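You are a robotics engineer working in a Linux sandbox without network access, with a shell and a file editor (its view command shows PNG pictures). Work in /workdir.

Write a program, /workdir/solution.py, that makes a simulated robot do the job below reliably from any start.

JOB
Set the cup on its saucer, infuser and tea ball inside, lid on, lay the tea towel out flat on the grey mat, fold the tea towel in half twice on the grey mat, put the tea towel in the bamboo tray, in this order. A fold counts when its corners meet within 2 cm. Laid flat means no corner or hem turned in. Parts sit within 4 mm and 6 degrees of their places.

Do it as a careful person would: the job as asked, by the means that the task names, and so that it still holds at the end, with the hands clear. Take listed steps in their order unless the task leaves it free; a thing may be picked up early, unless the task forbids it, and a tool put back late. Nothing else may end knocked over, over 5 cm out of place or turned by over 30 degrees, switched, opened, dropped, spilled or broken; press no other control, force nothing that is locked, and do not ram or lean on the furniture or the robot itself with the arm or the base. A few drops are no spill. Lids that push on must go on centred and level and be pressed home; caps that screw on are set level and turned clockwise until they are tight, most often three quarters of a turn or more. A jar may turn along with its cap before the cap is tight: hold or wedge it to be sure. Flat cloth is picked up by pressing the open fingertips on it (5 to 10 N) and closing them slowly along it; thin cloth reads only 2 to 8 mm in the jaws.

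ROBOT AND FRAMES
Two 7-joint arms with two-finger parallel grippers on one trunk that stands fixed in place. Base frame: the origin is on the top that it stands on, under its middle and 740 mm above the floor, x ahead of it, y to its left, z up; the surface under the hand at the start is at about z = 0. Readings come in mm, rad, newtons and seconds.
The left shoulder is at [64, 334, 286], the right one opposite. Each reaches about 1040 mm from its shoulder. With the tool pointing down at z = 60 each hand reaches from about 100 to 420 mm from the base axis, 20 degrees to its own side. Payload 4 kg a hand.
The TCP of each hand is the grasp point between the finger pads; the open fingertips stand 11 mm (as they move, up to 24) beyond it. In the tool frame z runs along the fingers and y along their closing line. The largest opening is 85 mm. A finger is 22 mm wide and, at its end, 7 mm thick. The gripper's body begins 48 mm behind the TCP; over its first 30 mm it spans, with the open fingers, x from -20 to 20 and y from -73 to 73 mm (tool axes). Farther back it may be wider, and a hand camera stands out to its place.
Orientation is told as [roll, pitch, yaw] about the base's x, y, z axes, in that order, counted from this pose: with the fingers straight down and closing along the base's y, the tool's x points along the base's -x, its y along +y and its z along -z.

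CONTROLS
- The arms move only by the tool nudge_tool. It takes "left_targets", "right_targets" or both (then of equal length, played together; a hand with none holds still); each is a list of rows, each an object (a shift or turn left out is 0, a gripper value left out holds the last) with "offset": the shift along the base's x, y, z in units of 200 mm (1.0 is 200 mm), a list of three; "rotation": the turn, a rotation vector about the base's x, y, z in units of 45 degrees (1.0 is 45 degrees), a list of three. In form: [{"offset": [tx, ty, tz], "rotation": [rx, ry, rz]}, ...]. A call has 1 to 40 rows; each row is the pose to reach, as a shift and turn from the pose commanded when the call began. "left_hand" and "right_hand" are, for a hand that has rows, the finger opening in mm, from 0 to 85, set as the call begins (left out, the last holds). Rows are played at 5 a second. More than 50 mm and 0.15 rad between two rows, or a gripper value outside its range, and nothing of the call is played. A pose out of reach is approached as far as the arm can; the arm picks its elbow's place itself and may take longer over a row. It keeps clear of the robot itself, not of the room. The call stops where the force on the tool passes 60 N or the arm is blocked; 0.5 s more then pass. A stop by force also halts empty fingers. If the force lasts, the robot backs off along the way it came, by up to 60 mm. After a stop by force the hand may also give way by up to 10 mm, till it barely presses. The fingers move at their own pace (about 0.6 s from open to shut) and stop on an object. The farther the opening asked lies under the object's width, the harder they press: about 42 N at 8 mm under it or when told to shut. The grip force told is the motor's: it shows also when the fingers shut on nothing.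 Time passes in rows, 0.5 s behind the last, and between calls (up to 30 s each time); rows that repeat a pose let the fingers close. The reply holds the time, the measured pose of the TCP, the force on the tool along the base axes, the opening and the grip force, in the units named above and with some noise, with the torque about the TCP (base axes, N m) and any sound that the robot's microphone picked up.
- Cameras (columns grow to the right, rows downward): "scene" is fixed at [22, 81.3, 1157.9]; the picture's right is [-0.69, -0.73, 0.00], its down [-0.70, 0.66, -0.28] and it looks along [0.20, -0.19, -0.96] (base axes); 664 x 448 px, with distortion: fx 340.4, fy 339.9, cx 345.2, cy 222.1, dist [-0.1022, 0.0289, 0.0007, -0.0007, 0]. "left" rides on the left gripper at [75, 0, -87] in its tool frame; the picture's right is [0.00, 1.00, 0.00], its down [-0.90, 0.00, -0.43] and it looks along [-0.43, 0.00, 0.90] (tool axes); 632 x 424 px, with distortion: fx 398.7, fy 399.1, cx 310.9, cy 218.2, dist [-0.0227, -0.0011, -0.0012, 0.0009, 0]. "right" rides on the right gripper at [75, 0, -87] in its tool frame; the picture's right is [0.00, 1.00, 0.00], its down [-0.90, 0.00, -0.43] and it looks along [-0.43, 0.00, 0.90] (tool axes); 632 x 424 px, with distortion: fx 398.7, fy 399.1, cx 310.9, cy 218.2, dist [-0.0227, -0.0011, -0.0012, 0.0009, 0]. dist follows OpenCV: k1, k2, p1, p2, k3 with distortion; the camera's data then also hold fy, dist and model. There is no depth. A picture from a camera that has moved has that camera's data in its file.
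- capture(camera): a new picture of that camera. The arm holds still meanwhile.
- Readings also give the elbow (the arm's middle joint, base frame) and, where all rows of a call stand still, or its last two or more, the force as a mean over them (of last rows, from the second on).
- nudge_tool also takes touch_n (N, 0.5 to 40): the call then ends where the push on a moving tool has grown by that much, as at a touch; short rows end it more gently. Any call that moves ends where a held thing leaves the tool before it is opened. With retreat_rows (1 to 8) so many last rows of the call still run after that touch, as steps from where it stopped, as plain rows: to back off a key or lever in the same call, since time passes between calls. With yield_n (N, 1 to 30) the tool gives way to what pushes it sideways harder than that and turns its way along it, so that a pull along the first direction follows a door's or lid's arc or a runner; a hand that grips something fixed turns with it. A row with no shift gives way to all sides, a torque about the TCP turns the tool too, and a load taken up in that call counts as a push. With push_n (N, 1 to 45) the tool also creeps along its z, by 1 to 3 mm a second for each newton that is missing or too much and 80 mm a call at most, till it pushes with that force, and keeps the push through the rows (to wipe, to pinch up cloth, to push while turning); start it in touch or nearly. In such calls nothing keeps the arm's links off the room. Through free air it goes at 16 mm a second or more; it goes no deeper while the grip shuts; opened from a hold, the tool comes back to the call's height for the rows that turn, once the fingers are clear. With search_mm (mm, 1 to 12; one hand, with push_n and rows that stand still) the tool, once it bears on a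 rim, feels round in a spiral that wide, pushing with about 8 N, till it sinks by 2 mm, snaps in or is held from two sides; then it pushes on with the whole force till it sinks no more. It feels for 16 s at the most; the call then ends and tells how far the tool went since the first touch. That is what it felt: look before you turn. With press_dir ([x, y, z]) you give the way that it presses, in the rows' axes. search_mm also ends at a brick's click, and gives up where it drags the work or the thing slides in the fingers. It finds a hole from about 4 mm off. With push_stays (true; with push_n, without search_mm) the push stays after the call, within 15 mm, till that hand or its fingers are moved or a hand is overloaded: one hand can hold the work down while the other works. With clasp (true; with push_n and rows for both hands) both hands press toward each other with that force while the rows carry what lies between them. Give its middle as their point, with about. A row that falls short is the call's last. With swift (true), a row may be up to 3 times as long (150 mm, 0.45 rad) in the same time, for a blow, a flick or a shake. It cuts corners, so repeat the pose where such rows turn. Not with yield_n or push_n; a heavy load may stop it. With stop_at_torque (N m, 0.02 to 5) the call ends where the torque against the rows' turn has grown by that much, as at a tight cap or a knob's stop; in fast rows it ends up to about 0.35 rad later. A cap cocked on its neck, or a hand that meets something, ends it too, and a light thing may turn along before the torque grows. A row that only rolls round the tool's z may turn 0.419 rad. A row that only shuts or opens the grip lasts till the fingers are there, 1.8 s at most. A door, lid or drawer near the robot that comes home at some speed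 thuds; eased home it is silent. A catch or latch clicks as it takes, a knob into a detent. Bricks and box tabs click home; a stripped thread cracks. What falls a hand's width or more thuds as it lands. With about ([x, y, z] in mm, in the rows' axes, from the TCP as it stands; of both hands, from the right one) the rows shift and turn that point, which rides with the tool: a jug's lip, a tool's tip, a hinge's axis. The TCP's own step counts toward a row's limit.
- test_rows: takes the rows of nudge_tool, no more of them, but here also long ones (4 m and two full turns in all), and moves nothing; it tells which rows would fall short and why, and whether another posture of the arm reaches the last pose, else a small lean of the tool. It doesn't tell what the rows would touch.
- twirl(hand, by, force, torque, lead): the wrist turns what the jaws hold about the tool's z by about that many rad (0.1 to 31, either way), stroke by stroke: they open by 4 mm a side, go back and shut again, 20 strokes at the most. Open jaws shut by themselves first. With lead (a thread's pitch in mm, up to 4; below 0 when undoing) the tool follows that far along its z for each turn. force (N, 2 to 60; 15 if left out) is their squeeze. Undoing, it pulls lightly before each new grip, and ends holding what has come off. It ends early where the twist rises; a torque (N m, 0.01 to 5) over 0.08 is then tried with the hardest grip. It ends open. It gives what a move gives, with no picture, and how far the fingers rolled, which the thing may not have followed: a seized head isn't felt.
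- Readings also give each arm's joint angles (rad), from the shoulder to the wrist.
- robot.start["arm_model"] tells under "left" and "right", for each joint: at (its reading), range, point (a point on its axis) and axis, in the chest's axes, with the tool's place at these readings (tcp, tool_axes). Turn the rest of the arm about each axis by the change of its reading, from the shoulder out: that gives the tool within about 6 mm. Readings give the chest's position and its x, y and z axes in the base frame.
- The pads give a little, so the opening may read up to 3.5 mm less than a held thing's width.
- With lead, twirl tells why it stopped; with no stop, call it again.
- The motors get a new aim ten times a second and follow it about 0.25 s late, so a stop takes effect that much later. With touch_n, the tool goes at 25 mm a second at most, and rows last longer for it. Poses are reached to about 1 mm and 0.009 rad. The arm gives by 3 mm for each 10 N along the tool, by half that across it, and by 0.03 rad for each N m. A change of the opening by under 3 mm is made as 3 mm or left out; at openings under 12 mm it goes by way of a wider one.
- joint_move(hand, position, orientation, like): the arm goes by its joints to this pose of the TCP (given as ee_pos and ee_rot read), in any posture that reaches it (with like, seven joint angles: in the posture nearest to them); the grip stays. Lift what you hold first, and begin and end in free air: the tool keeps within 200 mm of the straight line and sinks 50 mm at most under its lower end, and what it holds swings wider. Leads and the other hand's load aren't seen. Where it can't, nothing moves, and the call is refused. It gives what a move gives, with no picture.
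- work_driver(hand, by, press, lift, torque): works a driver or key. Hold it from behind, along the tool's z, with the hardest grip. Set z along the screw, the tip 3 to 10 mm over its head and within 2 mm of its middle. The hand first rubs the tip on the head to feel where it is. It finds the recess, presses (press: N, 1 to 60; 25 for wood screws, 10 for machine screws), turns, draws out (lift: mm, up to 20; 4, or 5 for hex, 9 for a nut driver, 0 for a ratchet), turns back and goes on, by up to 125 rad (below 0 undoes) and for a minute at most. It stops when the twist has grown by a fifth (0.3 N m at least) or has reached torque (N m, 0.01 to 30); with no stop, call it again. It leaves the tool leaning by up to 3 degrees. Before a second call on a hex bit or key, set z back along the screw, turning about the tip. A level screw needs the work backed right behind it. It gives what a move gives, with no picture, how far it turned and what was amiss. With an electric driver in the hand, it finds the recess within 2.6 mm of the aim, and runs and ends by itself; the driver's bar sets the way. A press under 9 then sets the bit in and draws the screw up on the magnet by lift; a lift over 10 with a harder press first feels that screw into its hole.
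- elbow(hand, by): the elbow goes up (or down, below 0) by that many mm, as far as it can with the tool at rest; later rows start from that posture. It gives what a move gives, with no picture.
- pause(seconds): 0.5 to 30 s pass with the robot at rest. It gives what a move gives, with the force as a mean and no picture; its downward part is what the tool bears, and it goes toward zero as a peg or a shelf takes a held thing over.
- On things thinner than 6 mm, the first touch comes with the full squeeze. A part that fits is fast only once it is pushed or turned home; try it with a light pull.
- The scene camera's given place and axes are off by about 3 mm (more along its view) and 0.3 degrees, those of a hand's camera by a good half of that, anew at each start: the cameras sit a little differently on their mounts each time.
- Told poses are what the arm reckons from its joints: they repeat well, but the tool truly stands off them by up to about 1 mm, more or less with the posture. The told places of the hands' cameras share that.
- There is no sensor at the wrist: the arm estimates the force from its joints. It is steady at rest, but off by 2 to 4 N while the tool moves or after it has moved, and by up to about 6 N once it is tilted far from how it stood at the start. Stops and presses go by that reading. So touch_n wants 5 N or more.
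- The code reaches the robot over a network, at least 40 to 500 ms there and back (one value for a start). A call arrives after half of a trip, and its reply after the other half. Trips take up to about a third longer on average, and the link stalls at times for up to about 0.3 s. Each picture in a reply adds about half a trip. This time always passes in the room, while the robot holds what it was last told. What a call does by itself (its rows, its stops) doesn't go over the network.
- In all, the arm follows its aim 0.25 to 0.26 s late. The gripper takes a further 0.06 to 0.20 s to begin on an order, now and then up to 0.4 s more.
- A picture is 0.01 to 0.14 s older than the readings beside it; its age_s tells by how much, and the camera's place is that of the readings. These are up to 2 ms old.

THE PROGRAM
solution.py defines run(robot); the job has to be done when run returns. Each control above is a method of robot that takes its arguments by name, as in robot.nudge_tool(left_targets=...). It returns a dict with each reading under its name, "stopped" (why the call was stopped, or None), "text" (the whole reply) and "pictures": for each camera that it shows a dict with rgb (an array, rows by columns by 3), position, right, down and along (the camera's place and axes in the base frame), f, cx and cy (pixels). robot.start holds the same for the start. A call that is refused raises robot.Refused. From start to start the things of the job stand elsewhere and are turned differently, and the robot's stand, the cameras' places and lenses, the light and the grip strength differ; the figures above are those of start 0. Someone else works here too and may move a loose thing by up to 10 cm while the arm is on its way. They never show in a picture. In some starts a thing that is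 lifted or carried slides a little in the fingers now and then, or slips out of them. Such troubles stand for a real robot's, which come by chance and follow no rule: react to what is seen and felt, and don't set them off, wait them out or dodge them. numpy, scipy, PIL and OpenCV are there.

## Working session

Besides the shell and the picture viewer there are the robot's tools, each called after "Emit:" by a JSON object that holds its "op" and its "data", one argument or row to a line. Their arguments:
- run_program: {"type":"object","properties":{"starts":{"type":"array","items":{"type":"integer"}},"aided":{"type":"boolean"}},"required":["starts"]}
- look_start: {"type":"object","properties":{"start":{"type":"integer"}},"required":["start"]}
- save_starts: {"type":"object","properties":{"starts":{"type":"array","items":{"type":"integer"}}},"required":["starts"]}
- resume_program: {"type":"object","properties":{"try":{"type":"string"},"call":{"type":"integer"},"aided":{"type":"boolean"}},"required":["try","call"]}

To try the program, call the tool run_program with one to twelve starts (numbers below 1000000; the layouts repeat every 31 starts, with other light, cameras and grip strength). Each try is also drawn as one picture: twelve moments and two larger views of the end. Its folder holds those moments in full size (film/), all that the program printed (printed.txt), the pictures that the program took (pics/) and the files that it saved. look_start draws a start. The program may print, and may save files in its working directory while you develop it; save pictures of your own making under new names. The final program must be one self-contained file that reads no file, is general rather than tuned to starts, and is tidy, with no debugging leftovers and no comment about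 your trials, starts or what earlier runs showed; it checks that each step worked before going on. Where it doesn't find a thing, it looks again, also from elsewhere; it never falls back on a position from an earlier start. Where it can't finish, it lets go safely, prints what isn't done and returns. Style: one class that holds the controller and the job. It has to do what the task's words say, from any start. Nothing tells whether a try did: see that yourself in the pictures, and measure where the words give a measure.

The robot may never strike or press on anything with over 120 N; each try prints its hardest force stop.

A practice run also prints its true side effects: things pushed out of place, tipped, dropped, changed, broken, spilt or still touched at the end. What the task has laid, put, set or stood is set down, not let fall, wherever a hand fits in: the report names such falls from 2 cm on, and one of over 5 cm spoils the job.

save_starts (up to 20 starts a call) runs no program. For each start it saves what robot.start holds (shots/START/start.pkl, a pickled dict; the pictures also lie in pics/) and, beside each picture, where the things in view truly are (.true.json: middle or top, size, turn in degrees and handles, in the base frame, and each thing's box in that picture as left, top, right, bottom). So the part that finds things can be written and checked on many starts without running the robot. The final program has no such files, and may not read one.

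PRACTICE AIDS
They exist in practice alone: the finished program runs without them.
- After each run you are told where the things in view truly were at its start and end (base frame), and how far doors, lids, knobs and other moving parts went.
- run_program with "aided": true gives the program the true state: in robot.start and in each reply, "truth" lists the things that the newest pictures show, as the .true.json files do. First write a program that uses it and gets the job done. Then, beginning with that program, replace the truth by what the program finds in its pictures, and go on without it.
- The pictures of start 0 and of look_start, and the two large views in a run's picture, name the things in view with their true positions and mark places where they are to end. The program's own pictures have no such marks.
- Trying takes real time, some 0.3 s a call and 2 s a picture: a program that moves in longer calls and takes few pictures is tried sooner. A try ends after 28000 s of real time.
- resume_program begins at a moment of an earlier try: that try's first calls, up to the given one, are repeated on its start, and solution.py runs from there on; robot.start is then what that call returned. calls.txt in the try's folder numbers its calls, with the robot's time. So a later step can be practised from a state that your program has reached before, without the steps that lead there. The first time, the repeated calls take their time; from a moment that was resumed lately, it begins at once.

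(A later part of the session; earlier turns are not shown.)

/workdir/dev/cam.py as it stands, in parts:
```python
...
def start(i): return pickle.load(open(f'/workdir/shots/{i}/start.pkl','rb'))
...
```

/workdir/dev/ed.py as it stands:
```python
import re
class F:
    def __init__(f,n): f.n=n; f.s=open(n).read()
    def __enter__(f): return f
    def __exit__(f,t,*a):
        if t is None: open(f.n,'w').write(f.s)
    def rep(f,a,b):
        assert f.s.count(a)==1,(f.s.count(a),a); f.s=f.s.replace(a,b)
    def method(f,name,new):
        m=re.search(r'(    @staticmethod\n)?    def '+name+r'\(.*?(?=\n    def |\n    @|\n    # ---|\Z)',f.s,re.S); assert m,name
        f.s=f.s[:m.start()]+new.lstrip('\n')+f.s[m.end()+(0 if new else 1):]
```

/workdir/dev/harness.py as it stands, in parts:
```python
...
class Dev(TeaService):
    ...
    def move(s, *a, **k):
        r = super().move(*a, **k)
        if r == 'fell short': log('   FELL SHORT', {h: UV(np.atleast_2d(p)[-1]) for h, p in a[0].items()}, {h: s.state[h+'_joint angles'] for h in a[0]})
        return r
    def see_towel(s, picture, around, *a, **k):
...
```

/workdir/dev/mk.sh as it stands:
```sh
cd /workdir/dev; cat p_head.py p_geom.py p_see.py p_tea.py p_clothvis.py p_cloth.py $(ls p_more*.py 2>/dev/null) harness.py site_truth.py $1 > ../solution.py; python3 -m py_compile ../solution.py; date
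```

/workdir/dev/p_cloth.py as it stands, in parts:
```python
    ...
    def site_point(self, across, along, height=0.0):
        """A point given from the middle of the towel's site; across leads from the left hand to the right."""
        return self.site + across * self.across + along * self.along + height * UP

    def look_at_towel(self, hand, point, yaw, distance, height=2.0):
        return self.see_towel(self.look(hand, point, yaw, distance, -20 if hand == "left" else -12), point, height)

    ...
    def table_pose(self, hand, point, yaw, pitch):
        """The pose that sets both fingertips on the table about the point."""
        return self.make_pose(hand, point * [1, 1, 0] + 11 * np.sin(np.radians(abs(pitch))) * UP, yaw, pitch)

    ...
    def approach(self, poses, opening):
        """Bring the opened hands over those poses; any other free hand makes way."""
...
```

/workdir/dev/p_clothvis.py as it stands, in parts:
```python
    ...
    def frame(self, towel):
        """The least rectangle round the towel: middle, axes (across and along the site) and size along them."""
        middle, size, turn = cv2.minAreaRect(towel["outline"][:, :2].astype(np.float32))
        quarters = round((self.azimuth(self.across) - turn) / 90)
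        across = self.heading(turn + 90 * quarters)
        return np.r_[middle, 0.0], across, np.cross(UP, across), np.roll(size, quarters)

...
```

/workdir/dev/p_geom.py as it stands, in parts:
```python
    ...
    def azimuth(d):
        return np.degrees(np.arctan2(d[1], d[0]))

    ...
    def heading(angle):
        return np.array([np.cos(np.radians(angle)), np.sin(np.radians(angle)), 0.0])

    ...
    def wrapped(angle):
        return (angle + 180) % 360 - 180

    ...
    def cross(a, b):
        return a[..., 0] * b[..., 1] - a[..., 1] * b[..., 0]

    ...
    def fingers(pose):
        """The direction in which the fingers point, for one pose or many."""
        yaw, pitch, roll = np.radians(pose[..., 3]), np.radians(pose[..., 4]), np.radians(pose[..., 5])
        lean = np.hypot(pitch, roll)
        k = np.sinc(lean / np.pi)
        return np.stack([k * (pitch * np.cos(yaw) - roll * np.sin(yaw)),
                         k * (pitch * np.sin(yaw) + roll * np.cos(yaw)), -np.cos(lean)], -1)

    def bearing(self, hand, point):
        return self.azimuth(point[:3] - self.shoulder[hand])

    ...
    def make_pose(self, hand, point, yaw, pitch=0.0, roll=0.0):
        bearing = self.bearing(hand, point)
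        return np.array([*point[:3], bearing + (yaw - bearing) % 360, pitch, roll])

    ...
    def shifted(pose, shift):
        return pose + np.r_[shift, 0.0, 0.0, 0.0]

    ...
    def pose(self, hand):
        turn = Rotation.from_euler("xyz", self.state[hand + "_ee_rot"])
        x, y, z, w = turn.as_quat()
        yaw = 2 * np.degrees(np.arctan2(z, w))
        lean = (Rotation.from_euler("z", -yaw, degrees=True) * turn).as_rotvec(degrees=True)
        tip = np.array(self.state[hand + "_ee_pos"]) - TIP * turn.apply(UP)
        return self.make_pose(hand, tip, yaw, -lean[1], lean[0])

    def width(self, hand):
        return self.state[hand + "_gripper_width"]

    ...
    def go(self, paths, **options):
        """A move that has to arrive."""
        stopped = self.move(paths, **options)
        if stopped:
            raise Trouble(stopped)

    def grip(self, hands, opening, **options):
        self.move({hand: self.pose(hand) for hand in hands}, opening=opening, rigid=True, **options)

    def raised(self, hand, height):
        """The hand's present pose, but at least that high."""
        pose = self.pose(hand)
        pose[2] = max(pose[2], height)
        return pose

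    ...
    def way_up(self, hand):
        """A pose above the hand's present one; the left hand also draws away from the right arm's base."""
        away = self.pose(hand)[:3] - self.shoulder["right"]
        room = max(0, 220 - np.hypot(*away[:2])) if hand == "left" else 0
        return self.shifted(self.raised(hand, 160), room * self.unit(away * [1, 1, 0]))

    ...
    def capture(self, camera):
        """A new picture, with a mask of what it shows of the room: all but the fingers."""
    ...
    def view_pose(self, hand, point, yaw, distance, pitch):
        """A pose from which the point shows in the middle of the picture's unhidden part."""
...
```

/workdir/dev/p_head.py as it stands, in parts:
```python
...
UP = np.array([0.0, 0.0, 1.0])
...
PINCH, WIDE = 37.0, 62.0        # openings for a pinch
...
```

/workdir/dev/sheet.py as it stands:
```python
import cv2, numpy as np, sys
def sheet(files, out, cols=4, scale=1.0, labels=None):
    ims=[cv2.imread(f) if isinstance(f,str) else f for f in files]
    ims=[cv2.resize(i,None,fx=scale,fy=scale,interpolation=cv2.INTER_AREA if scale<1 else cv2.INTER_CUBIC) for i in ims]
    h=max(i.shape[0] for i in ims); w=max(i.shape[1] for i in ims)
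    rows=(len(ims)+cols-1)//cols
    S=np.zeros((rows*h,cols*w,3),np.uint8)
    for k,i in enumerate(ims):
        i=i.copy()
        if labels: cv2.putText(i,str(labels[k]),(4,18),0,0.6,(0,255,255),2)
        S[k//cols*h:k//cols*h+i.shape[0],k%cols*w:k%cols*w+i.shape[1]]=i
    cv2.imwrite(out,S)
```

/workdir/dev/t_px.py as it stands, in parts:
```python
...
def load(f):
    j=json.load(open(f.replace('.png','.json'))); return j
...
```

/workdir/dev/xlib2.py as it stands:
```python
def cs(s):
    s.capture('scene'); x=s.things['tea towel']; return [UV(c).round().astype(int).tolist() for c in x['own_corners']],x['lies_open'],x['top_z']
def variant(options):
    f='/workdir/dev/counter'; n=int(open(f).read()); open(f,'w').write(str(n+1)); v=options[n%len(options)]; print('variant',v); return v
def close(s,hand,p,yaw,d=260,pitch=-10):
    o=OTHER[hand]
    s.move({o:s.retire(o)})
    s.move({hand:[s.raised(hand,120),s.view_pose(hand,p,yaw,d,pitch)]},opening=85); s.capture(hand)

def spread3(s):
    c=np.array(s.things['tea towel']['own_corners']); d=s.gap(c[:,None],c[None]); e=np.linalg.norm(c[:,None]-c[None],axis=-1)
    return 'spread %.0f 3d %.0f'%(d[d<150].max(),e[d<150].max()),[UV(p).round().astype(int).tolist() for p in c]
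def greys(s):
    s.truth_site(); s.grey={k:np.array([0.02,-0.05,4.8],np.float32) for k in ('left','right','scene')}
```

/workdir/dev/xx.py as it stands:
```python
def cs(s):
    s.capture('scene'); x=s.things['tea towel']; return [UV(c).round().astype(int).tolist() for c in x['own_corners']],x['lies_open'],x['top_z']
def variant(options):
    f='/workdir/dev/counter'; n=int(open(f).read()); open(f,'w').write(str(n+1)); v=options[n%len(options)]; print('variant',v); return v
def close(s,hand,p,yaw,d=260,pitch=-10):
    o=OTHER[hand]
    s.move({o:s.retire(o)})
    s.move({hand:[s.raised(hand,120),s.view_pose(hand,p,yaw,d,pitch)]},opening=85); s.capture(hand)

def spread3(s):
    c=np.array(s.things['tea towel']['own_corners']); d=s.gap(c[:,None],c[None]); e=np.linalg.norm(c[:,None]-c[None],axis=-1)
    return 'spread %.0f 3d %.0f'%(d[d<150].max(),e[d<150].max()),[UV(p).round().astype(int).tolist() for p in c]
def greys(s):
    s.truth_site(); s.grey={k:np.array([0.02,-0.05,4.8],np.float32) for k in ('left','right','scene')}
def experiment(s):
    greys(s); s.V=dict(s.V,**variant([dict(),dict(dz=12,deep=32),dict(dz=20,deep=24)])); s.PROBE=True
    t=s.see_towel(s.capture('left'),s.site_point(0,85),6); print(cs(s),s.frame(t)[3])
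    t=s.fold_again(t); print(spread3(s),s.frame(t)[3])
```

```bash
cd /workdir/dev; cat > ik.py <<'E'
import pickle, numpy as np
from scipy.spatial.transform import Rotation as R
from scipy.optimize import least_squares
np.set_printoptions(suppress=True,precision=0,linewidth=200)
M=pickle.load(open('/workdir/shots/1/start.pkl','rb'))['arm_model']
Q=.5**.5
def UV(p): return np.stack([Q*(p[...,0]-p[...,1]),Q*(p[...,0]+p[...,1]),p[...,2]],-1)
def WW(u,v,z=0): return np.array([Q*(u+v),Q*(v-u),z])
def fk(h,q):
    m=M[h]; Rm=np.eye(3); t=np.zeros(3); pts=[]
    for p,ax,at,a in zip(m['point'],m['axis'],m['at'],q):
        p=Rm@np.array(p)+t; ax=Rm@np.array(ax); pts.append(p)
        r=R.from_rotvec(ax*(a-at)).as_matrix(); Rm=r@Rm; t=r@(t-p)+p
    pts.append(Rm@np.array(m['tcp'])+t)
    return np.array(pts)+[0,0,285.9], Rm@np.diag([-1.,1,-1])@np.eye(3) if h=='left' else Rm@np.array(m['tool_axes']).T
def axes(p): return (R.from_euler('z',p[3],degrees=True)*R.from_rotvec([p[5],-p[4],0],degrees=True)).as_matrix()@np.diag([-1.,1,-1])
def P(u,v,z,az,lean,rel):
    "az: uv azimuth of the fingers; rel: yaw-az"
    return np.r_[WW(u,v,z),az-45+rel,lean*np.cos(np.radians(rel)),-lean*np.sin(np.radians(rel))]
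def ik(h,p,q0=None):
    A=axes(p); tcp=p[:3]-24*A[:,2]; s=1 if h=='right' else -1
    if q0 is None:
        w=p[:3]-334*A[:,2]-[60,-330*s,286]; b=np.arctan2(w[1],w[0]); q0=np.array([s*b,.45,0,1.35,0,1.35,s*np.radians((p[3]-np.degrees(b))%360-180)])
    def f(q):
        pts,B=fk(h,q); return np.r_[(pts[-1]-tcp)/100,R.from_matrix(B@A.T).as_rotvec(),.003*q[2]]
    r=least_squares(f,q0); return r.x,np.abs(r.fun[:6]).max()
def show(h,ps):
    q=None
    for p in ps:
        q,e=ik(h,p,q); pts=UV(fk(h,q)[0]); print(np.degrees(q),'err %.2f'%e,'elbow',pts[3],'wrist',pts[5])
if __name__=='__main__':
    for name,ps in {
     'L>R cam opp':[P(240,360,0,-110,65,90),P(380,290,130,-90,55,180),P(520,285,10,-70,45,270)],
     'L>R cam under':[P(240,360,0,-110,65,-90),P(380,290,130,-90,55,0),P(520,285,10,-70,45,90)],
     'R>L cam opp':[P(520,360,0,-60,65,-90),P(380,290,130,-90,55,-180),P(240,285,10,-120,45,-270)],
     'R>L cam under':[P(520,360,0,-60,65,90),P(380,290,130,-90,55,0),P(240,285,10,-120,45,-90)]}.items():
        print(name); show('left',ps)
    for name,ps in {
     'side cam opp':[P(430,365,0,180,60,90),P(430,230,130,180,55,180),P(430,90,10,180,45,270)],
     'side cam under':[P(430,365,0,180,60,-90),P(430,230,130,180,55,0),P(430,90,10,180,45,90)],
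     'side from left':[P(450,365,0,0,60,-90),P(450,365,0,0,60,90)][:1],
     'side from left2':[P(450,365,0,0,60,90)]}.items():
        print(name); show('right',ps)
E
python3 ik.py
```

```text
L>R cam opp
[  10.   81.    0.   51.  -33.  105. -116.] err 0.00 elbow [148. 517. 352.] wrist [343. 644. 141.]
[  18.   62.    0.   60.  -47.   91. -230.] err 0.00 elbow [137. 448. 485.] wrist [380. 563. 321.]
[  25.   73.    0.   48.  -49.   69. -337.] err 0.00 elbow [185. 420. 409.] wrist [439. 507. 246.]
L>R cam under
[ 10.  81.  -0.  51. -33. 105.  64.] err 0.00 elbow [148. 517. 352.] wrist [343. 644. 141.]
[ 18.  62.   0.  60. -47.  91. -50.] err 0.00 elbow [138. 448. 485.] wrist [380. 563. 321.]
[  25.   73.   -0.   48.  -49.   69. -157.] err 0.00 elbow [185. 420. 409.] wrist [439. 507. 246.]
R>L cam opp
[ 13.  82.   0.  48. -69.  76.  38.] err 0.00 elbow [161. 500. 343.] wrist [369. 622. 141.]
[ 18.  62.   0.  60. -47.  91. 130.] err 0.00 elbow [137. 448. 485.] wrist [380. 563. 321.]
[ 24.  63.  -0.  74. -26.  82. 245.] err 0.00 elbow [157. 418. 476.] wrist [358. 489. 246.]
R>L cam under
[  13.   82.   -0.   48.  -69.   76. -142.] err 0.00 elbow [161. 500. 343.] wrist [369. 622. 141.]
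[ 18.  62.   0.  60. -47.  91. -50.] err 0.00 elbow [138. 448. 485.] wrist [380. 563. 321.]
[ 24.  63.  -0.  74. -26.  82.  65.] err 0.00 elbow [157. 417. 476.] wrist [358. 489. 246.]
side cam opp
[  6.  90.  -0.  23. -45. 108.  41.] err 0.00 elbow [543. 134. 288.] wrist [719. 365. 167.]
[ -1.  57.   0.  71. -35.  96. 146.] err 0.00 elbow [531.  52. 515.] wrist [703. 230. 321.]
[ -9.  55.  -0.  99. -27.  67. 254.] err 0.00 elbow [558.   5. 529.] wrist [666.  90. 246.]
side cam under
[   6.   90.    0.   23.  -45.  108. -139.] err 0.00 elbow [543. 134. 288.] wrist [719. 365. 167.]
[ -1.  57.   0.  71. -35.  96. -34.] err 0.00 elbow [531.  52. 515.] wrist [703. 230. 321.]
[ -9.  55.  -0.  99. -27.  67.  74.] err 0.00 elbow [558.   5. 529.] wrist [666.  90. 246.]
side from left
[ 57.  70.   0.  77.  64.  71. -55.] err 0.00 elbow [202. 198. 430.] wrist [161. 365. 167.]
side from left2
[ 57.  70.   0.  77.  64.  71. 125.] err 0.00 elbow [202. 198. 430.] wrist [161. 365. 167.]
```

```bash
cd /workdir/dev; mkdir -p old/101; cp p_*.py harness.py old/101/; python3 - <<'E'
from ed import F
with F('p_geom.py') as f:
    f.rep('''        return self.make_pose(hand, tip, yaw, -lean[1], lean[0])
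''','''        wound = np.degrees(self.state[hand + "_joint angles"][6]) * (1 if hand == "right" else -1)
        rough = self.bearing(hand, tip) + 180 + wound
        return np.r_[tip, rough + self.wrapped(yaw - rough), -lean[1], lean[0]]
''')
E
cat > xd.py <<'E'
def leaning(s, keys):
    "dense left poses through keys [x,y,z,swing,lean,turn]"
    ref = s.make_pose('left', s.site, s.azimuth(-s.along))[3]; keys=np.array(keys,float); out=[]
    for a,b in zip(keys,keys[1:]):
        n=int(max(1,np.ceil(np.hypot(abs(b[3]-a[3]+b[5]-a[5])+.3*abs(b[5]-a[5]),b[4]-a[4])/7)))
        out+=list(np.linspace(a,b,n+1)[1:])
    return [lean_pose(ref,k) for k in out]
def lean_pose(ref,k): return np.r_[k[:3],ref+k[3]+k[5],k[4]*np.cos(np.radians(k[5])),-k[4]*np.sin(np.radians(k[5]))]
def slide(s, middle, yaw, goal, turn):
    pose = s.table_pose("right", middle, yaw, 0)
    s.approach({'right':pose},85)
    s.move({"right": s.shifted(pose, -25 * UP)}, step=5, rigid=True, touch_n=5)
    end = s.pose("right") + [0, 0, 0, turn, 0, 0]
    s.go({"right": np.r_[goal[:2], end[2:]]}, step=12, rigid=True, push_n=5)
    s.move({'right':s.raised('right',60)})
def experiment(s):
    greys(s); v=variant([dict()])
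    t=s.see_towel(s.capture('left'),s.site_point(0,85),6); print(cs(s),s.frame(t)[3])
    middle,across,along,size=s.frame(t); edge=(s.mat['centre']-s.site)@s.along+291
    A=s.heading(s.azimuth(s.across)+15); B=np.cross(UP,A)
    goal=s.site_point(0,edge+42-(size[0]/2*A+size[1]/2*B)@s.along)
    slide(s,middle,s.azimuth(across)+90,goal,s.wrapped(s.azimuth(A)-s.azimuth(across))); print('slid',s.n,UV(goal),cs(s))
    t=s.look_at_towel('left',goal,s.azimuth(s.across)+180,470,6); print(s.frame(t),cs(s))
    c=goal+size[0]/2*A+size[1]/2*B
    p=c-20*A-28*B; sw=35; ref=s.make_pose('left', s.site, s.azimuth(-s.along))[3]
    k=np.r_[p[:2],-2,sw,75,90]; d=s.fingers(lean_pose(ref,k))
    top=np.r_[s.site_point(0,200,200),sw,0,0]
    s.go({'left':lean_pose(ref,top)})
    s.go({'left':leaning(s,[top,s.shifted(k,-70*d+70*UP),s.shifted(k,-60*d)])},rigid=True,opening=80); s.capture('left'); print(s.n,s.state['left_joint angles'])
    s.go({'right':s.view_pose('right',c,180,300,0)}); s.capture('right')
    print(s.move({'left':lean_pose(ref,k)},rigid=True,step=15,touch_n=8)); s.capture('left'); s.capture('right')
    s.grip(['left'],0,hold=1); s.capture('left'); s.capture('right'); print(s.width('left'),cs(s))
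E
cat xlib2.py xd.py > xx.py; bash mk.sh xx.py; echo 0 > counter
```

```text
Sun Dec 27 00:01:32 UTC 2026
```

Emit:
{"op": "resume_program", "data": {
  "try": "061_start1",
  "call": 71,
  "aided": true
}}

```text
start 1: the program ran to its end; ended at 224 s after 25 calls; force stops 0; side effects: blue towel is still touched; picture: runs/101_start1/film.png
truly, at the start (base frame, mm): wooden saucer middle [117.0, -133.0, 8.0], turned -60.0 degrees; tall tea cup middle [160.0, 39.0, 39.0], turned 42.0 degrees; tea infuser middle [99.0, 108.0, 29.0], turned 42.0 degrees; tea ball middle [170.0, 171.0, 16.0], turned 42.0 degrees; tea cup lid middle [231.0, 103.0, 19.0], turned 42.0 degrees; tea towel middle [531.0, -667.0, 18.0], its own corners [[549.0, -780.0, 1.0], [497.0, -696.0, 3.0], [507.0, -511.0, 1.0], [498.0, -713.0, 6.0]], 20% lying open; grey mat top [300.0, -223.0, 0.0], turned 135.0 degrees; towel basket top [629.0, -344.0, 4.0], turned 134.0 degrees; bamboo tray middle [629.0, -344.0, 14.0], turned 134.0 degrees
truly, at the end (base frame, mm): wooden saucer middle [117.0, -133.0, 8.0], turned -60.0 degrees; tall tea cup middle [160.0, 39.0, 39.0], turned 42.0 degrees; tea infuser middle [99.0, 108.0, 29.0], turned 42.0 degrees; tea ball middle [170.0, 171.0, 16.0], turned 42.0 degrees; tea cup lid middle [231.0, 103.0, 19.0], turned 42.0 degrees; tea towel middle [469.0, -95.0, 2.0], its own corners [[385.0, 54.0, 2.0], [616.0, -116.0, -8.0], [618.0, -125.0, -7.0], [385.0, 52.0, 1.0]], 50% lying open; towel basket top [629.0, -344.0, 4.0], turned 134.0 degrees; bamboo tray middle [629.0, -344.0, 14.0], turned 134.0 degrees
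truly, parts that move: brown carton front bottom flap turns from 90 (shut) to 0 (open) degrees: 0 at the start, 0 to 0 on the way, 0 at the end; brown carton left bottom flap turns from 90 (shut) to 0 (open) degrees: 0 at the start, 0 to 0 on the way, 0 at the end
variant {}
([[249, 287, 2], [543, 286, 2], [547, 283, 1], [250, 286, 1]], 0.51, 10.0) [301.4 180.2]
slid 8 [396.4 261.4   0. ] ([[232, 308, 2], [517, 361, -22], [523, 359, -22], [233, 307, 1]], 0.51, 10.0)
(array([462.2, -97. ,   0. ]), array([ 0.9, -0.5,  0. ]), array([ 0.5,  0.9, -0. ]), array([300. , 179.7])) ([[232, 308, 2], [517, 361, -22], [523, 359, -22], [233, 307, 1]], 0.51, 10.0)
16 [0.194, 1.442, 0.222, 1.014, -1.538, 1.545, -2.26]
None
3.5 ([[234, 310, 2], [518, 354, -8], [525, 349, -7], [235, 309, 1]], 0.5, 12.0)
```

```bash
cd /workdir/dev; cat lastpics.py; python3 lastpics.py 101 9 3 0.8; cat ../runs/101_start1/log.txt | cut -c1-220
```

```text
import sys,glob
from sheet import sheet
d=glob.glob(f'/workdir/runs/{sys.argv[1]}*')[0]; n=int(sys.argv[2])
fs=[f for f in sorted(glob.glob(d+'/pics/*.png')) if 'scene' not in f and '/000_' not in f][-n:]
sheet(fs,'o.png',int(sys.argv[3]) if len(sys.argv)>3 else 3,float(sys.argv[4]) if len(sys.argv)>4 else 0.8,[f.split('/')[-1][:-4] for f in fs])
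site [396.4 128.4   0. ]
#1 cap left [[249, 287, 2], [543, 286, 2], [547, 283, 1], [250, 286, 1]] 0.51 10.0
   seen 1 whole True area 0.485 [([544, 111], 0.51), ([548, 286], 0.8), ([248, 288], 0.76), ([249, 110], 0.43)]
#2 cap scene [[249, 287, 2], [543, 286, 2], [547, 283, 1], [250, 286, 1]] 0.51 10.0
#3 t=180.0  L[145.5 462.9 240.5] tw180 [-0.  0.] w85.1 F[0 0 0]
#4 t=183.6  R[397.1 200.9 149.7] tw22 [ 0. -0.] w85.1 F[ 0 -1  0] E[315. -35. 675.]
#5 t=185.1  R[397.6 199.5  12. ] tw22 [-0.  0.] w85.1 F[0 1 0] E[342.  56. 620.]
#6 t=187.4  R[397.9 200.2 -11.1] tw19 [-0.  0.] w85.1 F[ 0 -1  2] E[345.  74. 606.] stopped in row 7 (right hand): the force on the tool changed by as much as was asked; the 
#7 t=189.6  R[396.5 260.1 -11.4] tw31 [-0. -0.] w85.1 F[-2 -1  6] E[346.  97. 585.]
#8 t=190.9  R[396.  260.8  58.6] tw31 [-0. -0.] w85.1 F[ 0  0 -1] E[332.  56. 622.]
#9 cap scene [[232, 308, 2], [517, 361, -22], [523, 359, -22], [233, 307, 1]] 0.51 10.0
#10 t=193.7  L[144.8 463.7 240.7] tw180 [-0.  0.] w85.1 F[1 0 1] R[395.8 261.2 159.8] tw31 [-0. -0.] w85.1 F[ 1 -1 -2] E[323.   3. 656.]
#11 t=198.0  L[376.7 261.  340. ] tw182 [-20.  -0.] w85.1 F[ 1 -1 -1] R[724.7 -31.1 299.7] tw180 [-0.  0.] w85.1 F[ 0 -1  0] E[ 443. -164.  671.]
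#12 cap left [[232, 308, 2], [517, 361, -22], [523, 359, -22], [233, 307, 1]] 0.51 10.0
   seen 2 whole True area 0.473 [([560, 207], 0.52), ([231, 311], 0.74), ([274, 136], 0.44)]
#13 cap scene [[232, 308, 2], [517, 361, -22], [523, 359, -22], [233, 307, 1]] 0.51 10.0
#14 t=204.3  L[397.1 328.6 199.5] tw300 [0. 0.] w85.1 F[-1  0 -1]
#15 t=210.8  L[473.2 403.6  14.7] tw384 [ -0. -75.] w80.0 F[ 0 -4 -1]
#16 cap left [[232, 308, 2], [517, 361, -22], [523, 359, -22], [233, 307, 1]] 0.51 10.0
#17 t=215.3  R[545.3 410.3 168.4] tw159 [ 0. -0.] w85.1 F[ 0  0 -1] E[453. 113. 518.]
#18 cap right [[232, 308, 2], [517, 361, -22], [523, 359, -22], [233, 307, 1]] 0.51 10.0
#19 t=219.1  L[505.8 355.   -2.6] tw389 [ -0. -75.] w80.0 F[ 2 -2  0]
#20 cap left [[232, 308, 2], [517, 361, -22], [523, 359, -22], [233, 307, 1]] 0.51 10.0
#21 cap right [[232, 308, 2], [517, 361, -22], [523, 359, -22], [233, 307, 1]] 0.51 10.0
#22 t=222.0  L[506.6 356.2   0.1] tw389 [ -0. -75.] w3.5 F[ 2 -2  1]
#23 cap left [[234, 310, 2], [518, 354, -8], [525, 349, -7], [235, 309, 1]] 0.5 12.0
#24 cap right [[234, 310, 2], [518, 354, -8], [525, 349, -7], [235, 309, 1]] 0.5 12.0
#25 cap scene [[234, 310, 2], [518, 354, -8], [525, 349, -7], [235, 309, 1]] 0.5 12.0
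real 65
```

View /workdir/dev/o.png

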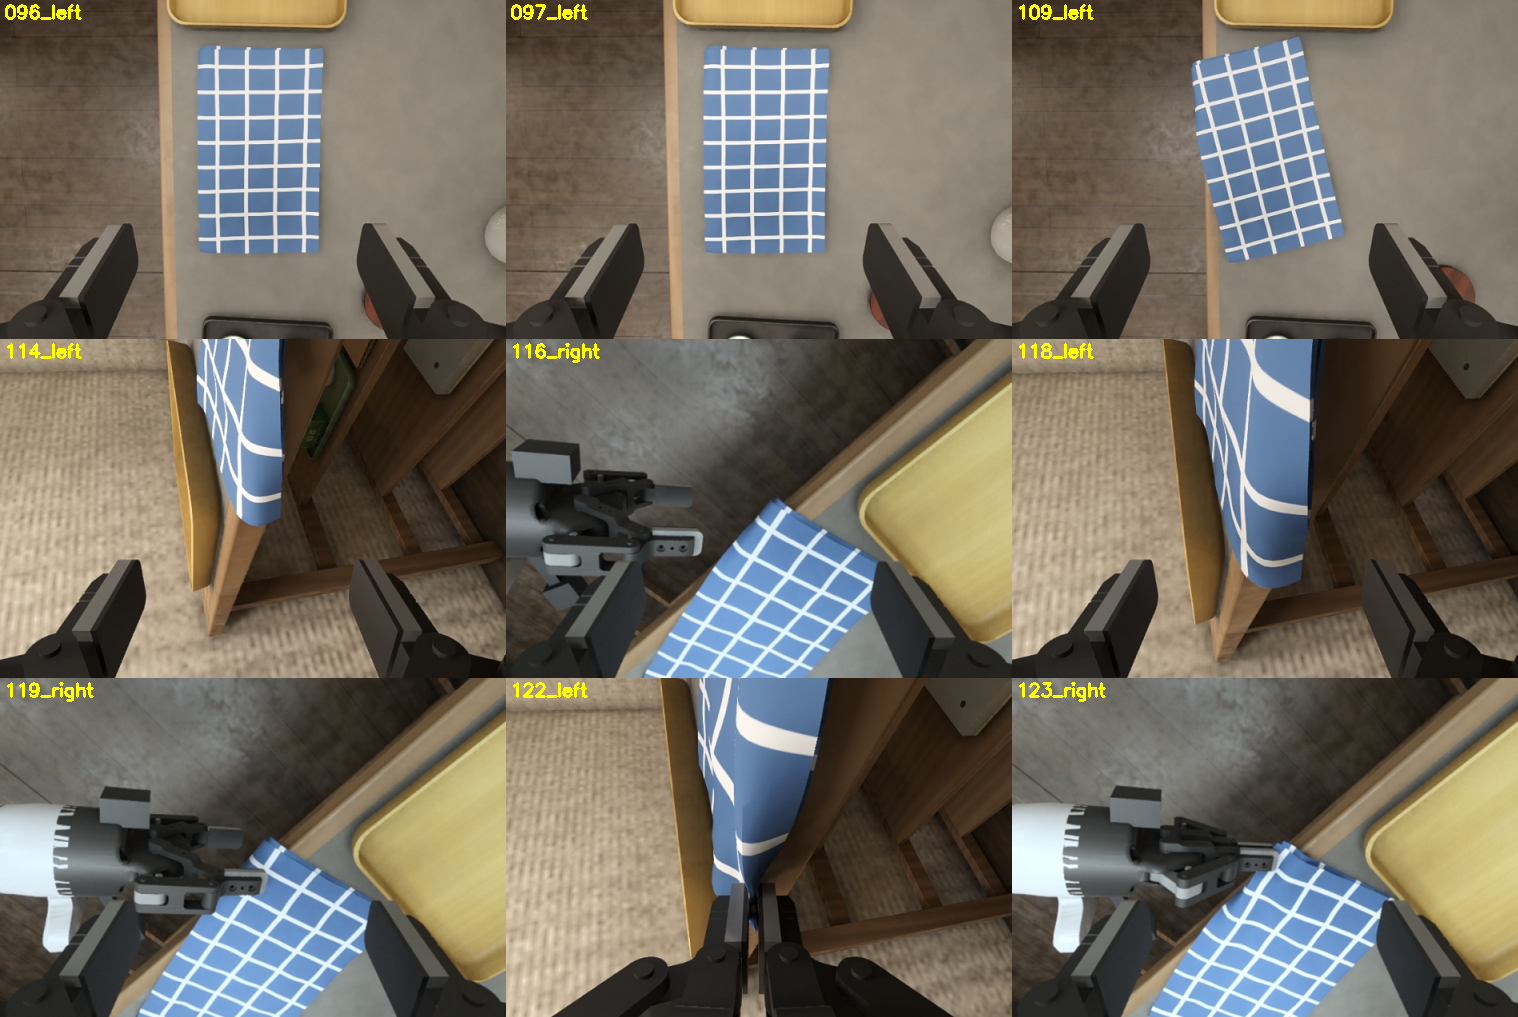

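```bash
cd /workdir/dev; cat > xe.py <<'E'
def lean_pose(s,k):
    ref = s.make_pose('left', s.site, s.azimuth(-s.along))[3]
    return np.r_[k[:3],ref+k[3]+k[5],k[4]*np.cos(np.radians(k[5])),-k[4]*np.sin(np.radians(k[5]))]
def leaning(s, keys):
    "dense left poses through keys [x,y,z,swing,lean,turn]"
    keys=np.array(keys,float); out=[]
    for a,b in zip(keys,keys[1:]):
        n=int(max(1,np.ceil(np.hypot(abs(b[3]-a[3]+b[5]-a[5]),np.hypot(b[4]-a[4],np.radians(max(a[4],b[4]))*(b[5]-a[5])))/7.5)))
        out+=list(np.linspace(a,b,n+1)[1:])
    return [lean_pose(s,k) for k in out]
def tc(s,cam='left'):
    s.capture(cam); x=s.things['tea towel']; return [UV(c).round().astype(int).tolist() for c in x['own_corners']]
def take(s,t,inset,over=34,W=40,low=4,lean=85):
    middle,across,along,size=s.frame(t); edge=(s.mat['centre']-s.site)@s.along+291
    left=(s.tea_tray['centre']-s.site)@s.across+135
    goal=s.site_point(left+size[0]/2,edge+over-size[1]/2)
    k=np.r_[s.site_point(left+inset,edge+3,W/2-low),0,lean,-90]
    top=np.r_[s.site_point(left+inset,edge+40,220),0,0,-90]
    pose = s.table_pose("right", middle-10*along, s.azimuth(across) + 225, 0)
    s.go({'left':[s.way_up('left'),lean_pose(s,top)]},opening=W)
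    s.go({'left':leaning(s,[top,s.shifted(k,50*s.along+60*UP),s.shifted(k,25*s.along)])},rigid=True)
    s.go({'left':lean_pose(s,k)},rigid=True,step=10,touch_n=6); s.holding.add('left')
    s.approach({'right':pose},85)
    s.move({"right": s.shifted(pose, -25 * UP)}, step=5, rigid=True, touch_n=5)
    p=s.pose("right"); end=np.r_[(goal-10*s.along)[:2],p[2:]]+[0,0,0,s.wrapped(s.azimuth(s.across)-s.azimuth(across)),0,0]
    s.go({"right": s.shifted(end,-(over+5)*s.along)}, step=15, rigid=True, push_n=5); print(tc(s))
    end[2]=s.pose('right')[2]
    s.go({"right": s.shifted(end,-over/2*s.along)}, step=6, rigid=True); print(tc(s))
    s.go({"right": end}, step=6, rigid=True); print(tc(s))
    s.grip(['left'],0,hold=1); print('w',s.width('left'),tc(s))
    return goal,k
def experiment(s):
    greys(s); v=variant([dict()])
    t=s.see_towel(s.capture('left'),s.site_point(0,85),6); print(cs(s),s.frame(t)[3])
    size=s.frame(t)[3]
    goal,k=take(s,t,22,**v)
    # pull back
    phi=8; A=s.heading(s.azimuth(s.across)+phi); B=np.cross(UP,A); edge=(s.mat['centre']-s.site)@s.along+291
    M=s.site_point((goal-s.site)@s.across,edge-35-(size[0]/2*A+size[1]/2*B)@s.along)
    def moved(p): d=p[:3]-goal; return M+(d@s.across)*A+(d@s.along)*B+d[2]*UP
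    k1=np.r_[moved(k),phi,75,-90]; k1[2]=28
    r=s.pose('right'); r1=np.r_[moved(r),r[3]+phi,r[4:]]
    s.go({'left':lean_pose(s,k1),'right':r1},rigid=True,step=12); print('back',s.n,tc(s))
    c=M-size[0]/2*A-size[1]/2*B
    pose=s.table_pose('right',c+16*A+14*B,s.azimuth(B)+180,0)
    s.move({'right':s.raised('right',60)})
    s.go({'right':[s.shifted(pose,60*UP),s.shifted(pose,12*UP)]},opening=PINCH); s.holding.add('right')
    s.move({'right': s.shifted(pose, -10 * UP)}, step=5, rigid=True, touch_n=6)
    s.move({'right':s.shifted(s.pose('right'),18*A)},step=10,opening=0,rigid=True,hold=1,push_n=8); print('pinch',s.n,s.width('right'),tc(s))
    gl=(k1[:3]-M)@A; gb=(k1[:3]-M)@B; r=s.pose('right'); rl=(r[:3]-M)@A; rb=(r[:3]-M)@B
    L=[];R=[]
    for a in np.linspace(0,1,25)[1:]:
        c,z=np.cos(np.pi*a),np.sin(np.pi*a)
        L.append(lean_pose(s,np.r_[M+gl*c*A+(gb-3*z)*B+(28*(1-a)+16*a+z*(-gl*.8-22))*UP,phi+8*a,75-25*a,-90+160*a]))
        R.append(np.r_[M+rl*c*A+(rb+2*z)*B+(14*a+z*(-rl*.85-7))*UP,r[3:]])
    s.go({'left':L[:12],'right':R[:12]},rigid=True); print('mid',tc(s)); s.capture('right')
    s.go({'left':L[12:],'right':R[12:]},rigid=True); print('end',s.n,tc(s),s.state['left_joint angles']); s.capture('right')
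    s.grip(['right'],25); s.holding.remove('right')
    s.move({'right':[s.shifted(s.pose('right'),a*A-6*UP) for a in (8,40)]},step=15); print('swept',tc(s,'right'))
    s.move({'right':s.raised('right',80)})
    s.grip(['left'],14); s.holding.clear()
    s.move({'left':s.shifted(s.pose('left'),45*B)},rigid=True,step=12); print('rel',tc(s))
    ke=np.r_[s.pose('left')[:3],phi+8,50,70]
    s.go({'left':leaning(s,[ke,np.r_[s.site_point(0,200,200),0,0,0]])},rigid=True)
    t=s.look_at_towel('left',M+75*A,s.azimuth(s.across)+180,350,10); print(s.n,spread3(s),s.frame(t)[3])
E
cat xlib2.py xe.py > xx.py; bash mk.sh xx.py; echo 0 > counter
```

```text
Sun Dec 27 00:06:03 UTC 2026
```

Emit:
{"op": "resume_program", "data": {
  "try": "061_start1",
  "call": 71,
  "aided": true
}}

```text
start 1: the program ran to its end; ended at 204 s after 17 calls; force stops 1, the hardest at 60 N; side effects: blue towel is still touched; picture: runs/102_start1/film.png
truly, at the start (base frame, mm): wooden saucer middle [117.0, -133.0, 8.0], turned -60.0 degrees; tall tea cup middle [160.0, 39.0, 39.0], turned 42.0 degrees; tea infuser middle [99.0, 108.0, 29.0], turned 42.0 degrees; tea ball middle [170.0, 171.0, 16.0], turned 42.0 degrees; tea cup lid middle [231.0, 103.0, 19.0], turned 42.0 degrees; tea towel middle [531.0, -667.0, 18.0], its own corners [[549.0, -780.0, 1.0], [497.0, -696.0, 3.0], [507.0, -511.0, 1.0], [498.0, -713.0, 6.0]], 20% lying open; grey mat top [300.0, -223.0, 0.0], turned 135.0 degrees; towel basket top [629.0, -344.0, 4.0], turned 134.0 degrees; bamboo tray middle [629.0, -344.0, 14.0], turned 134.0 degrees
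truly, at the end (base frame, mm): wooden saucer middle [117.0, -133.0, 8.0], turned -60.0 degrees; tall tea cup middle [160.0, 39.0, 39.0], turned 42.0 degrees; tea infuser middle [99.0, 108.0, 29.0], turned 42.0 degrees; tea ball middle [170.0, 171.0, 16.0], turned 42.0 degrees; tea cup lid middle [231.0, 103.0, 19.0], turned 42.0 degrees; tea towel middle [387.0, -73.0, 5.0], its own corners [[329.0, 84.0, 35.0], [552.0, -99.0, 2.0], [554.0, -103.0, 1.0], [313.0, 60.0, 28.0]], 50% lying open; towel basket top [629.0, -344.0, 4.0], turned 134.0 degrees; black tray middle [164.0, 103.0, 7.0], turned 132.0 degrees; brown carton back bottom flap middle [286.0, -238.0, -249.0], turned to 0.0 degrees (shut 90.0, open 0.0); brown carton right bottom flap middle [258.0, -216.0, -256.0], turned to -0.0 degrees (shut 90.0, open 0.0); bamboo tray middle [629.0, -344.0, 14.0], turned 134.0 degrees; brown carton back wall middle [223.0, -301.0, -249.0], turned to 178.0 degrees (shut 90.0, open 0.0); brown carton back top flap middle [160.0, -363.0, -249.0], turned to 0.0 degrees (shut 90.0, open 0.0)
truly, parts that move: brown carton back bottom flap turns from 90 (shut) to 0 (open) degrees: 0 at the start, 0 to 0 on the way, 0 at the end; brown carton right bottom flap turns from 90 (shut) to 0 (open) degrees: -0 at the start, -0 to -0 on the way, -0 at the end; brown carton back wall turns from 90 (shut) to 0 (open) degrees: 178 at the start, 178 to 178 on the way, 178 at the end; brown carton back top flap turns from 90 (shut) to 0 (open) degrees: 0 at the start, 0 to 0 on the way, 0 at the end
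variant {}
([[249, 287, 2], [543, 286, 2], [547, 283, 1], [250, 286, 1]], 0.51, 10.0) [301.4 180.2]
[[182, 334, 2], [476, 332, 2], [480, 329, 1], [183, 333, 1]]
[[180, 358, 5], [474, 354, -4], [477, 351, -4], [182, 353, -2]]
[[181, 378, 0], [472, 350, -24], [476, 349, -23], [183, 349, -4]]
w 3.2 [[180, 375, 17], [470, 349, -25], [474, 346, -25], [182, 345, 15]]
EXC ^^^^^^^^^^^^^^^^^^^^^^^^^^^^^^^^^^^^^^^^^^^^^^^^^^^^^
  File "solution.py", line 245, in go
    raise Trouble(stopped)
<run_path>.Trouble: stopped in row 10 (left hand): the force on the tool passed its limit at 60 N (the readings are from after the stop); the commanded pose is now the measured one
```

```bash
cd /workdir/dev; python3 lastpics.py 102 13 4 0.62; tail -n 25 ../runs/102_start1/log.txt | cut -c1-200
```

```text
#5 t=185.7  L[199.4 348.2  16.5] tw170 [-0. 85.] w40.0 F[ 1 -2  0]
#6 t=188.7  R[397.1 190.5 149.7] tw153 [0. 0.] w85.1 F[-1  0  0] E[392. -61. 669.]
#7 t=190.2  R[397.8 189.3  11.8] tw153 [0. 0.] w85.1 F[-1  0  1] E[426.  28. 612.]
#8 t=192.5  R[397.7 190.7 -11. ] tw153 [-0.  0.] w85.1 F[1 0 2] E[424.  46. 601.] stopped in row 7 (right hand): the force on the tool changed by as much as was asked; the 
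#9 t=194.5  R[328.9 239.8 -11.6] tw142 [-1.  0.] w85.6 F[ 0 -2  4] E[375.  83. 590.]
#10 cap left [[182, 334, 2], [476, 332, 2], [480, 329, 1], [183, 333, 1]] 0.51 10.0
#11 t=196.7  R[327.3 262.3 -11.3] tw141 [-0. -0.] w85.1 F[-1 -2  5] E[377.  91. 582.]
#12 cap left [[180, 358, 5], [474, 354, -4], [477, 351, -4], [182, 353, -2]] 0.51 12.0
#13 t=198.7  R[327.6 279.4 -11.2] tw141 [-0.  0.] w85.6 F[-1 -1  5] E[380.  98. 574.]
#14 cap left [[181, 378, 0], [472, 350, -24], [476, 349, -23], [183, 349, -4]] 0.48 9.0
#15 t=200.8  L[199.6 348.3  16.4] tw170 [-0. 85.] w3.2 F[ 1 -2  0]
#16 cap left [[180, 375, 17], [470, 349, -25], [474, 346, -25], [182, 345, 15]] 0.48 20.0
#17 t=204.2  L[195.1 267.9  29.3] tw187 [-1. 75.] w3.2 F[1 0 1] R[328.2 209.5 -11. ] tw149 [-0.  0.] w85.1 F[0 0 1] E[378.  69. 600.] stops so far: 1, the hardest at 60 N stopped in row 10 (left hand)
Traceback (most recent call last):
  File "solution.py", line 1388, in run
    try: experiment(s)
         ~~~~~~~~~~^^^
  File "solution.py", line 1448, in experiment
    s.go({'left':lean_pose(s,k1),'right':r1},rigid=True,step=12); print('back',s.n,tc(s))
    ~~~~^^^^^^^^^^^^^^^^^^^^^^^^^^^^^^^^^^^^^^^^^^^^^^^^^^^^^^^^
  File "solution.py", line 245, in go
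    raise Trouble(stopped)
<run_path>.Trouble: stopped in row 10 (left hand): the force on the tool passed its limit at 60 N (the readings are from after the stop); the commanded pose is now the measured one

real 60
```

View /workdir/dev/o.png

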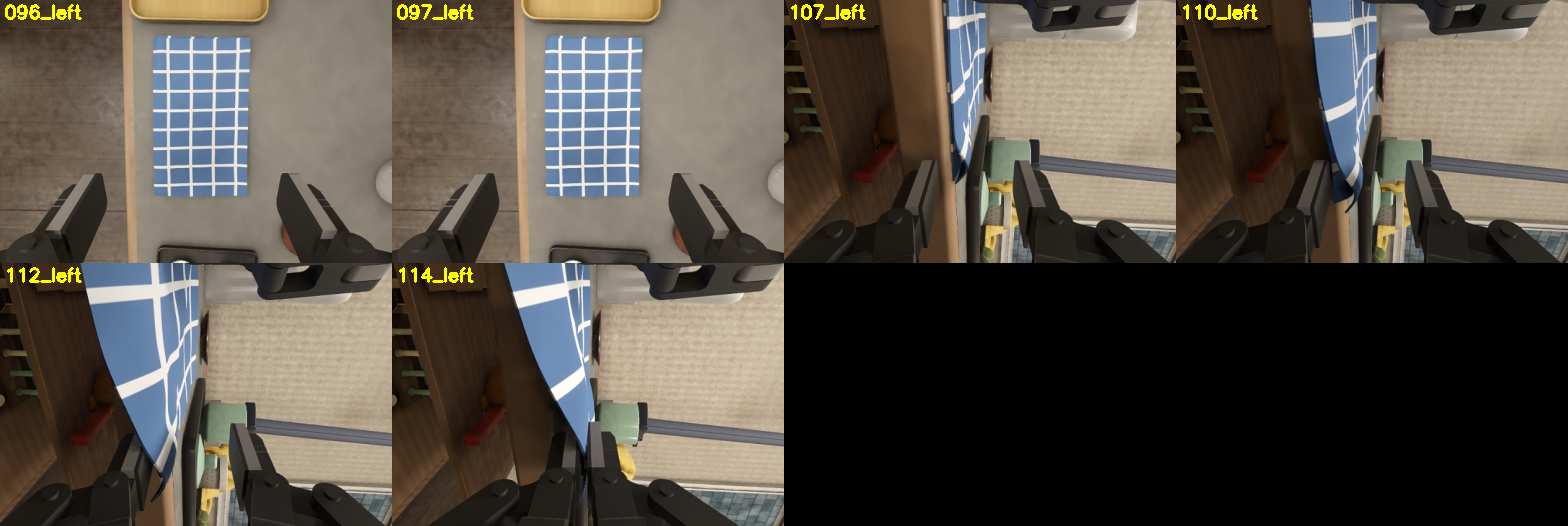

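```bash
cd /workdir/dev; python3 - <<'E'
s=open('xe.py').read()
a=s.index('def take('); b=s.index('def experiment')
s=s[:a]+'''def take(s,t,inset,over=62,deep=22,out=38,lean=90,look=False):
    middle,across,along,size=s.frame(t); edge=(s.mat['centre']-s.site)@s.along+291
    left=(s.tea_tray['centre']-s.site)@s.across+135
    goal=s.site_point(left+size[0]/2,edge+over-size[1]/2)
    def key(out,pad,W=85): return np.r_[s.site_point(left+inset,edge+out-13*(W/85)**3,pad+W/2),0,lean,-90]
    top=np.r_[s.site_point(left+inset,edge+40,220),0,0,-90]
    pose = s.table_pose("right", middle-25*along, s.azimuth(across) + 225, 0)
    s.go({'left':[s.way_up('left'),lean_pose(s,top)]},opening=85)
    s.go({'left':leaning(s,[top,key(70,40),key(50,-over-6)])},rigid=True); s.holding.add('left')
    if look: s.capture('left')
    s.approach({'right':pose},85)
    s.move({"right": s.shifted(pose, -25 * UP)}, step=5, rigid=True, touch_n=5)
    p=s.pose("right"); end=np.r_[(goal-25*s.along)[:2],p[2:]]+[0,0,0,s.wrapped(s.azimuth(s.across)-s.azimuth(across)),0,0]
    s.go({"right": end}, step=15, rigid=True, push_n=5); print(tc(s))
    print(s.move({'left':lean_pose(s,key(-deep,-over-6))},rigid=True,step=10,touch_n=6)); print(tc(s))
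    s.go({'left':[lean_pose(s,key(-deep,-over+8)),lean_pose(s,key(-deep+18,-over+17))]},rigid=True,step=5); print(tc(s))
    s.go({'left':[lean_pose(s,key(-deep+out,-over+32))]},rigid=True,step=5); print(tc(s))
    k=key(-deep+out+10,4,0)
    s.go({'left':lean_pose(s,k)},rigid=True,step=5,opening=0,hold=1); print('w',s.width('left'),tc(s))
    return goal,k
'''+s[b:]
s=s.replace("goal,k=take(s,t,22,**v)","goal,k=take(s,t,22,look=True,**v)")
s=s.replace("k1=np.r_[moved(k),phi,75,-90]; k1[2]=28","k1=np.r_[moved(k),phi,55,-90]; k1[2]=25; k0=k.copy(); k0[2]=20; k0[4]=60; s.go({'left':leaning(s,[k,k0])},rigid=True)")
s=s.replace("75-25*a","55-5*a").replace("28*(1-a)","25*(1-a)")
open('xe.py','w').write(s)
E
cat xlib2.py xe.py > xx.py; bash mk.sh xx.py; echo 0 > counter
```

```text
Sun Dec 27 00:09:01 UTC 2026
```

Emit:
{"op": "resume_program", "data": {
  "try": "061_start1",
  "call": 71,
  "aided": true
}}

```text
start 1: the program ran to its end; ended at 253 s after 43 calls; force stops 0; side effects: none; picture: runs/103_start1/film.png
truly, at the start (base frame, mm): wooden saucer middle [117.0, -133.0, 8.0], turned -60.0 degrees; tall tea cup middle [160.0, 39.0, 39.0], turned 42.0 degrees; tea infuser middle [99.0, 108.0, 29.0], turned 42.0 degrees; tea ball middle [170.0, 171.0, 16.0], turned 42.0 degrees; tea cup lid middle [231.0, 103.0, 19.0], turned 42.0 degrees; tea towel middle [531.0, -667.0, 18.0], its own corners [[549.0, -780.0, 1.0], [497.0, -696.0, 3.0], [507.0, -511.0, 1.0], [498.0, -713.0, 6.0]], 20% lying open; grey mat top [300.0, -223.0, 0.0], turned 135.0 degrees; towel basket top [629.0, -344.0, 4.0], turned 134.0 degrees; bamboo tray middle [629.0, -344.0, 14.0], turned 134.0 degrees
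truly, at the end (base frame, mm): wooden saucer middle [117.0, -133.0, 8.0], turned -60.0 degrees; tall tea cup middle [160.0, 39.0, 39.0], turned 42.0 degrees; tea infuser middle [99.0, 108.0, 29.0], turned 42.0 degrees; tea towel middle [473.0, -102.0, 7.0], its own corners [[543.0, -21.0, -44.0], [550.0, -102.0, 1.0], [550.0, -106.0, 1.0], [556.0, -23.0, -10.0]], 29% lying open; grey mat top [300.0, -223.0, 0.0], turned 135.0 degrees; towel basket top [629.0, -344.0, 4.0], turned 134.0 degrees; bamboo tray middle [629.0, -344.0, 14.0], turned 134.0 degrees; black tray middle [164.0, 103.0, 7.0], turned 132.0 degrees
truly, parts that move: brown carton back bottom flap turns from 90 (shut) to 0 (open) degrees: 0 at the start, 0 to 0 on the way, 0 at the end; brown carton right bottom flap turns from 90 (shut) to 0 (open) degrees: -0 at the start, -0 to -0 on the way, -0 at the end; brown carton back wall turns from 90 (shut) to 0 (open) degrees: 178 at the start, 178 to 178 on the way, 178 at the end; brown carton back top flap turns from 90 (shut) to 0 (open) degrees: 0 at the start, 0 to 0 on the way, 0 at the end
variant {}
([[249, 287, 2], [543, 286, 2], [547, 283, 1], [250, 286, 1]], 0.51, 10.0) [301.4 180.2]
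[[185, 353, -56], [475, 348, -45], [479, 346, -43], [185, 339, -52]]
None
[[185, 354, -56], [475, 349, -45], [479, 348, -43], [185, 340, -52]]
[[185, 371, -45], [474, 348, -47], [479, 346, -45], [184, 361, -44]]
[[184, 397, -26], [470, 347, -51], [475, 344, -49], [185, 382, -29]]
w 2.9 [[185, 419, 1], [463, 343, -53], [470, 337, -51], [187, 389, 3]]
back 20 [[175, 274, 50], [455, 308, 2], [460, 308, 1], [180, 250, 36]]
pinch 25 6.4 [[174, 274, 50], [455, 307, 2], [460, 306, 1], [180, 250, 35]]
mid [[310, 279, 140], [462, 307, 2], [467, 305, 1], [316, 257, 123]]
end 30 [[448, 305, 51], [463, 308, 2], [467, 305, 1], [458, 286, 33]] [0.511, 1.189, 0.283, 1.155, -1.189, 1.335, -2.035]
swept [[448, 305, 51], [463, 308, 2], [467, 305, 1], [458, 286, 33]]
rel [[442, 344, 37], [460, 316, 1], [465, 313, 1], [448, 317, 27]]
43 ('spread 85 3d 96', [[399, 369, -44], [461, 317, 1], [464, 314, 1], [409, 377, -10]]) [180.8 237. ]
```

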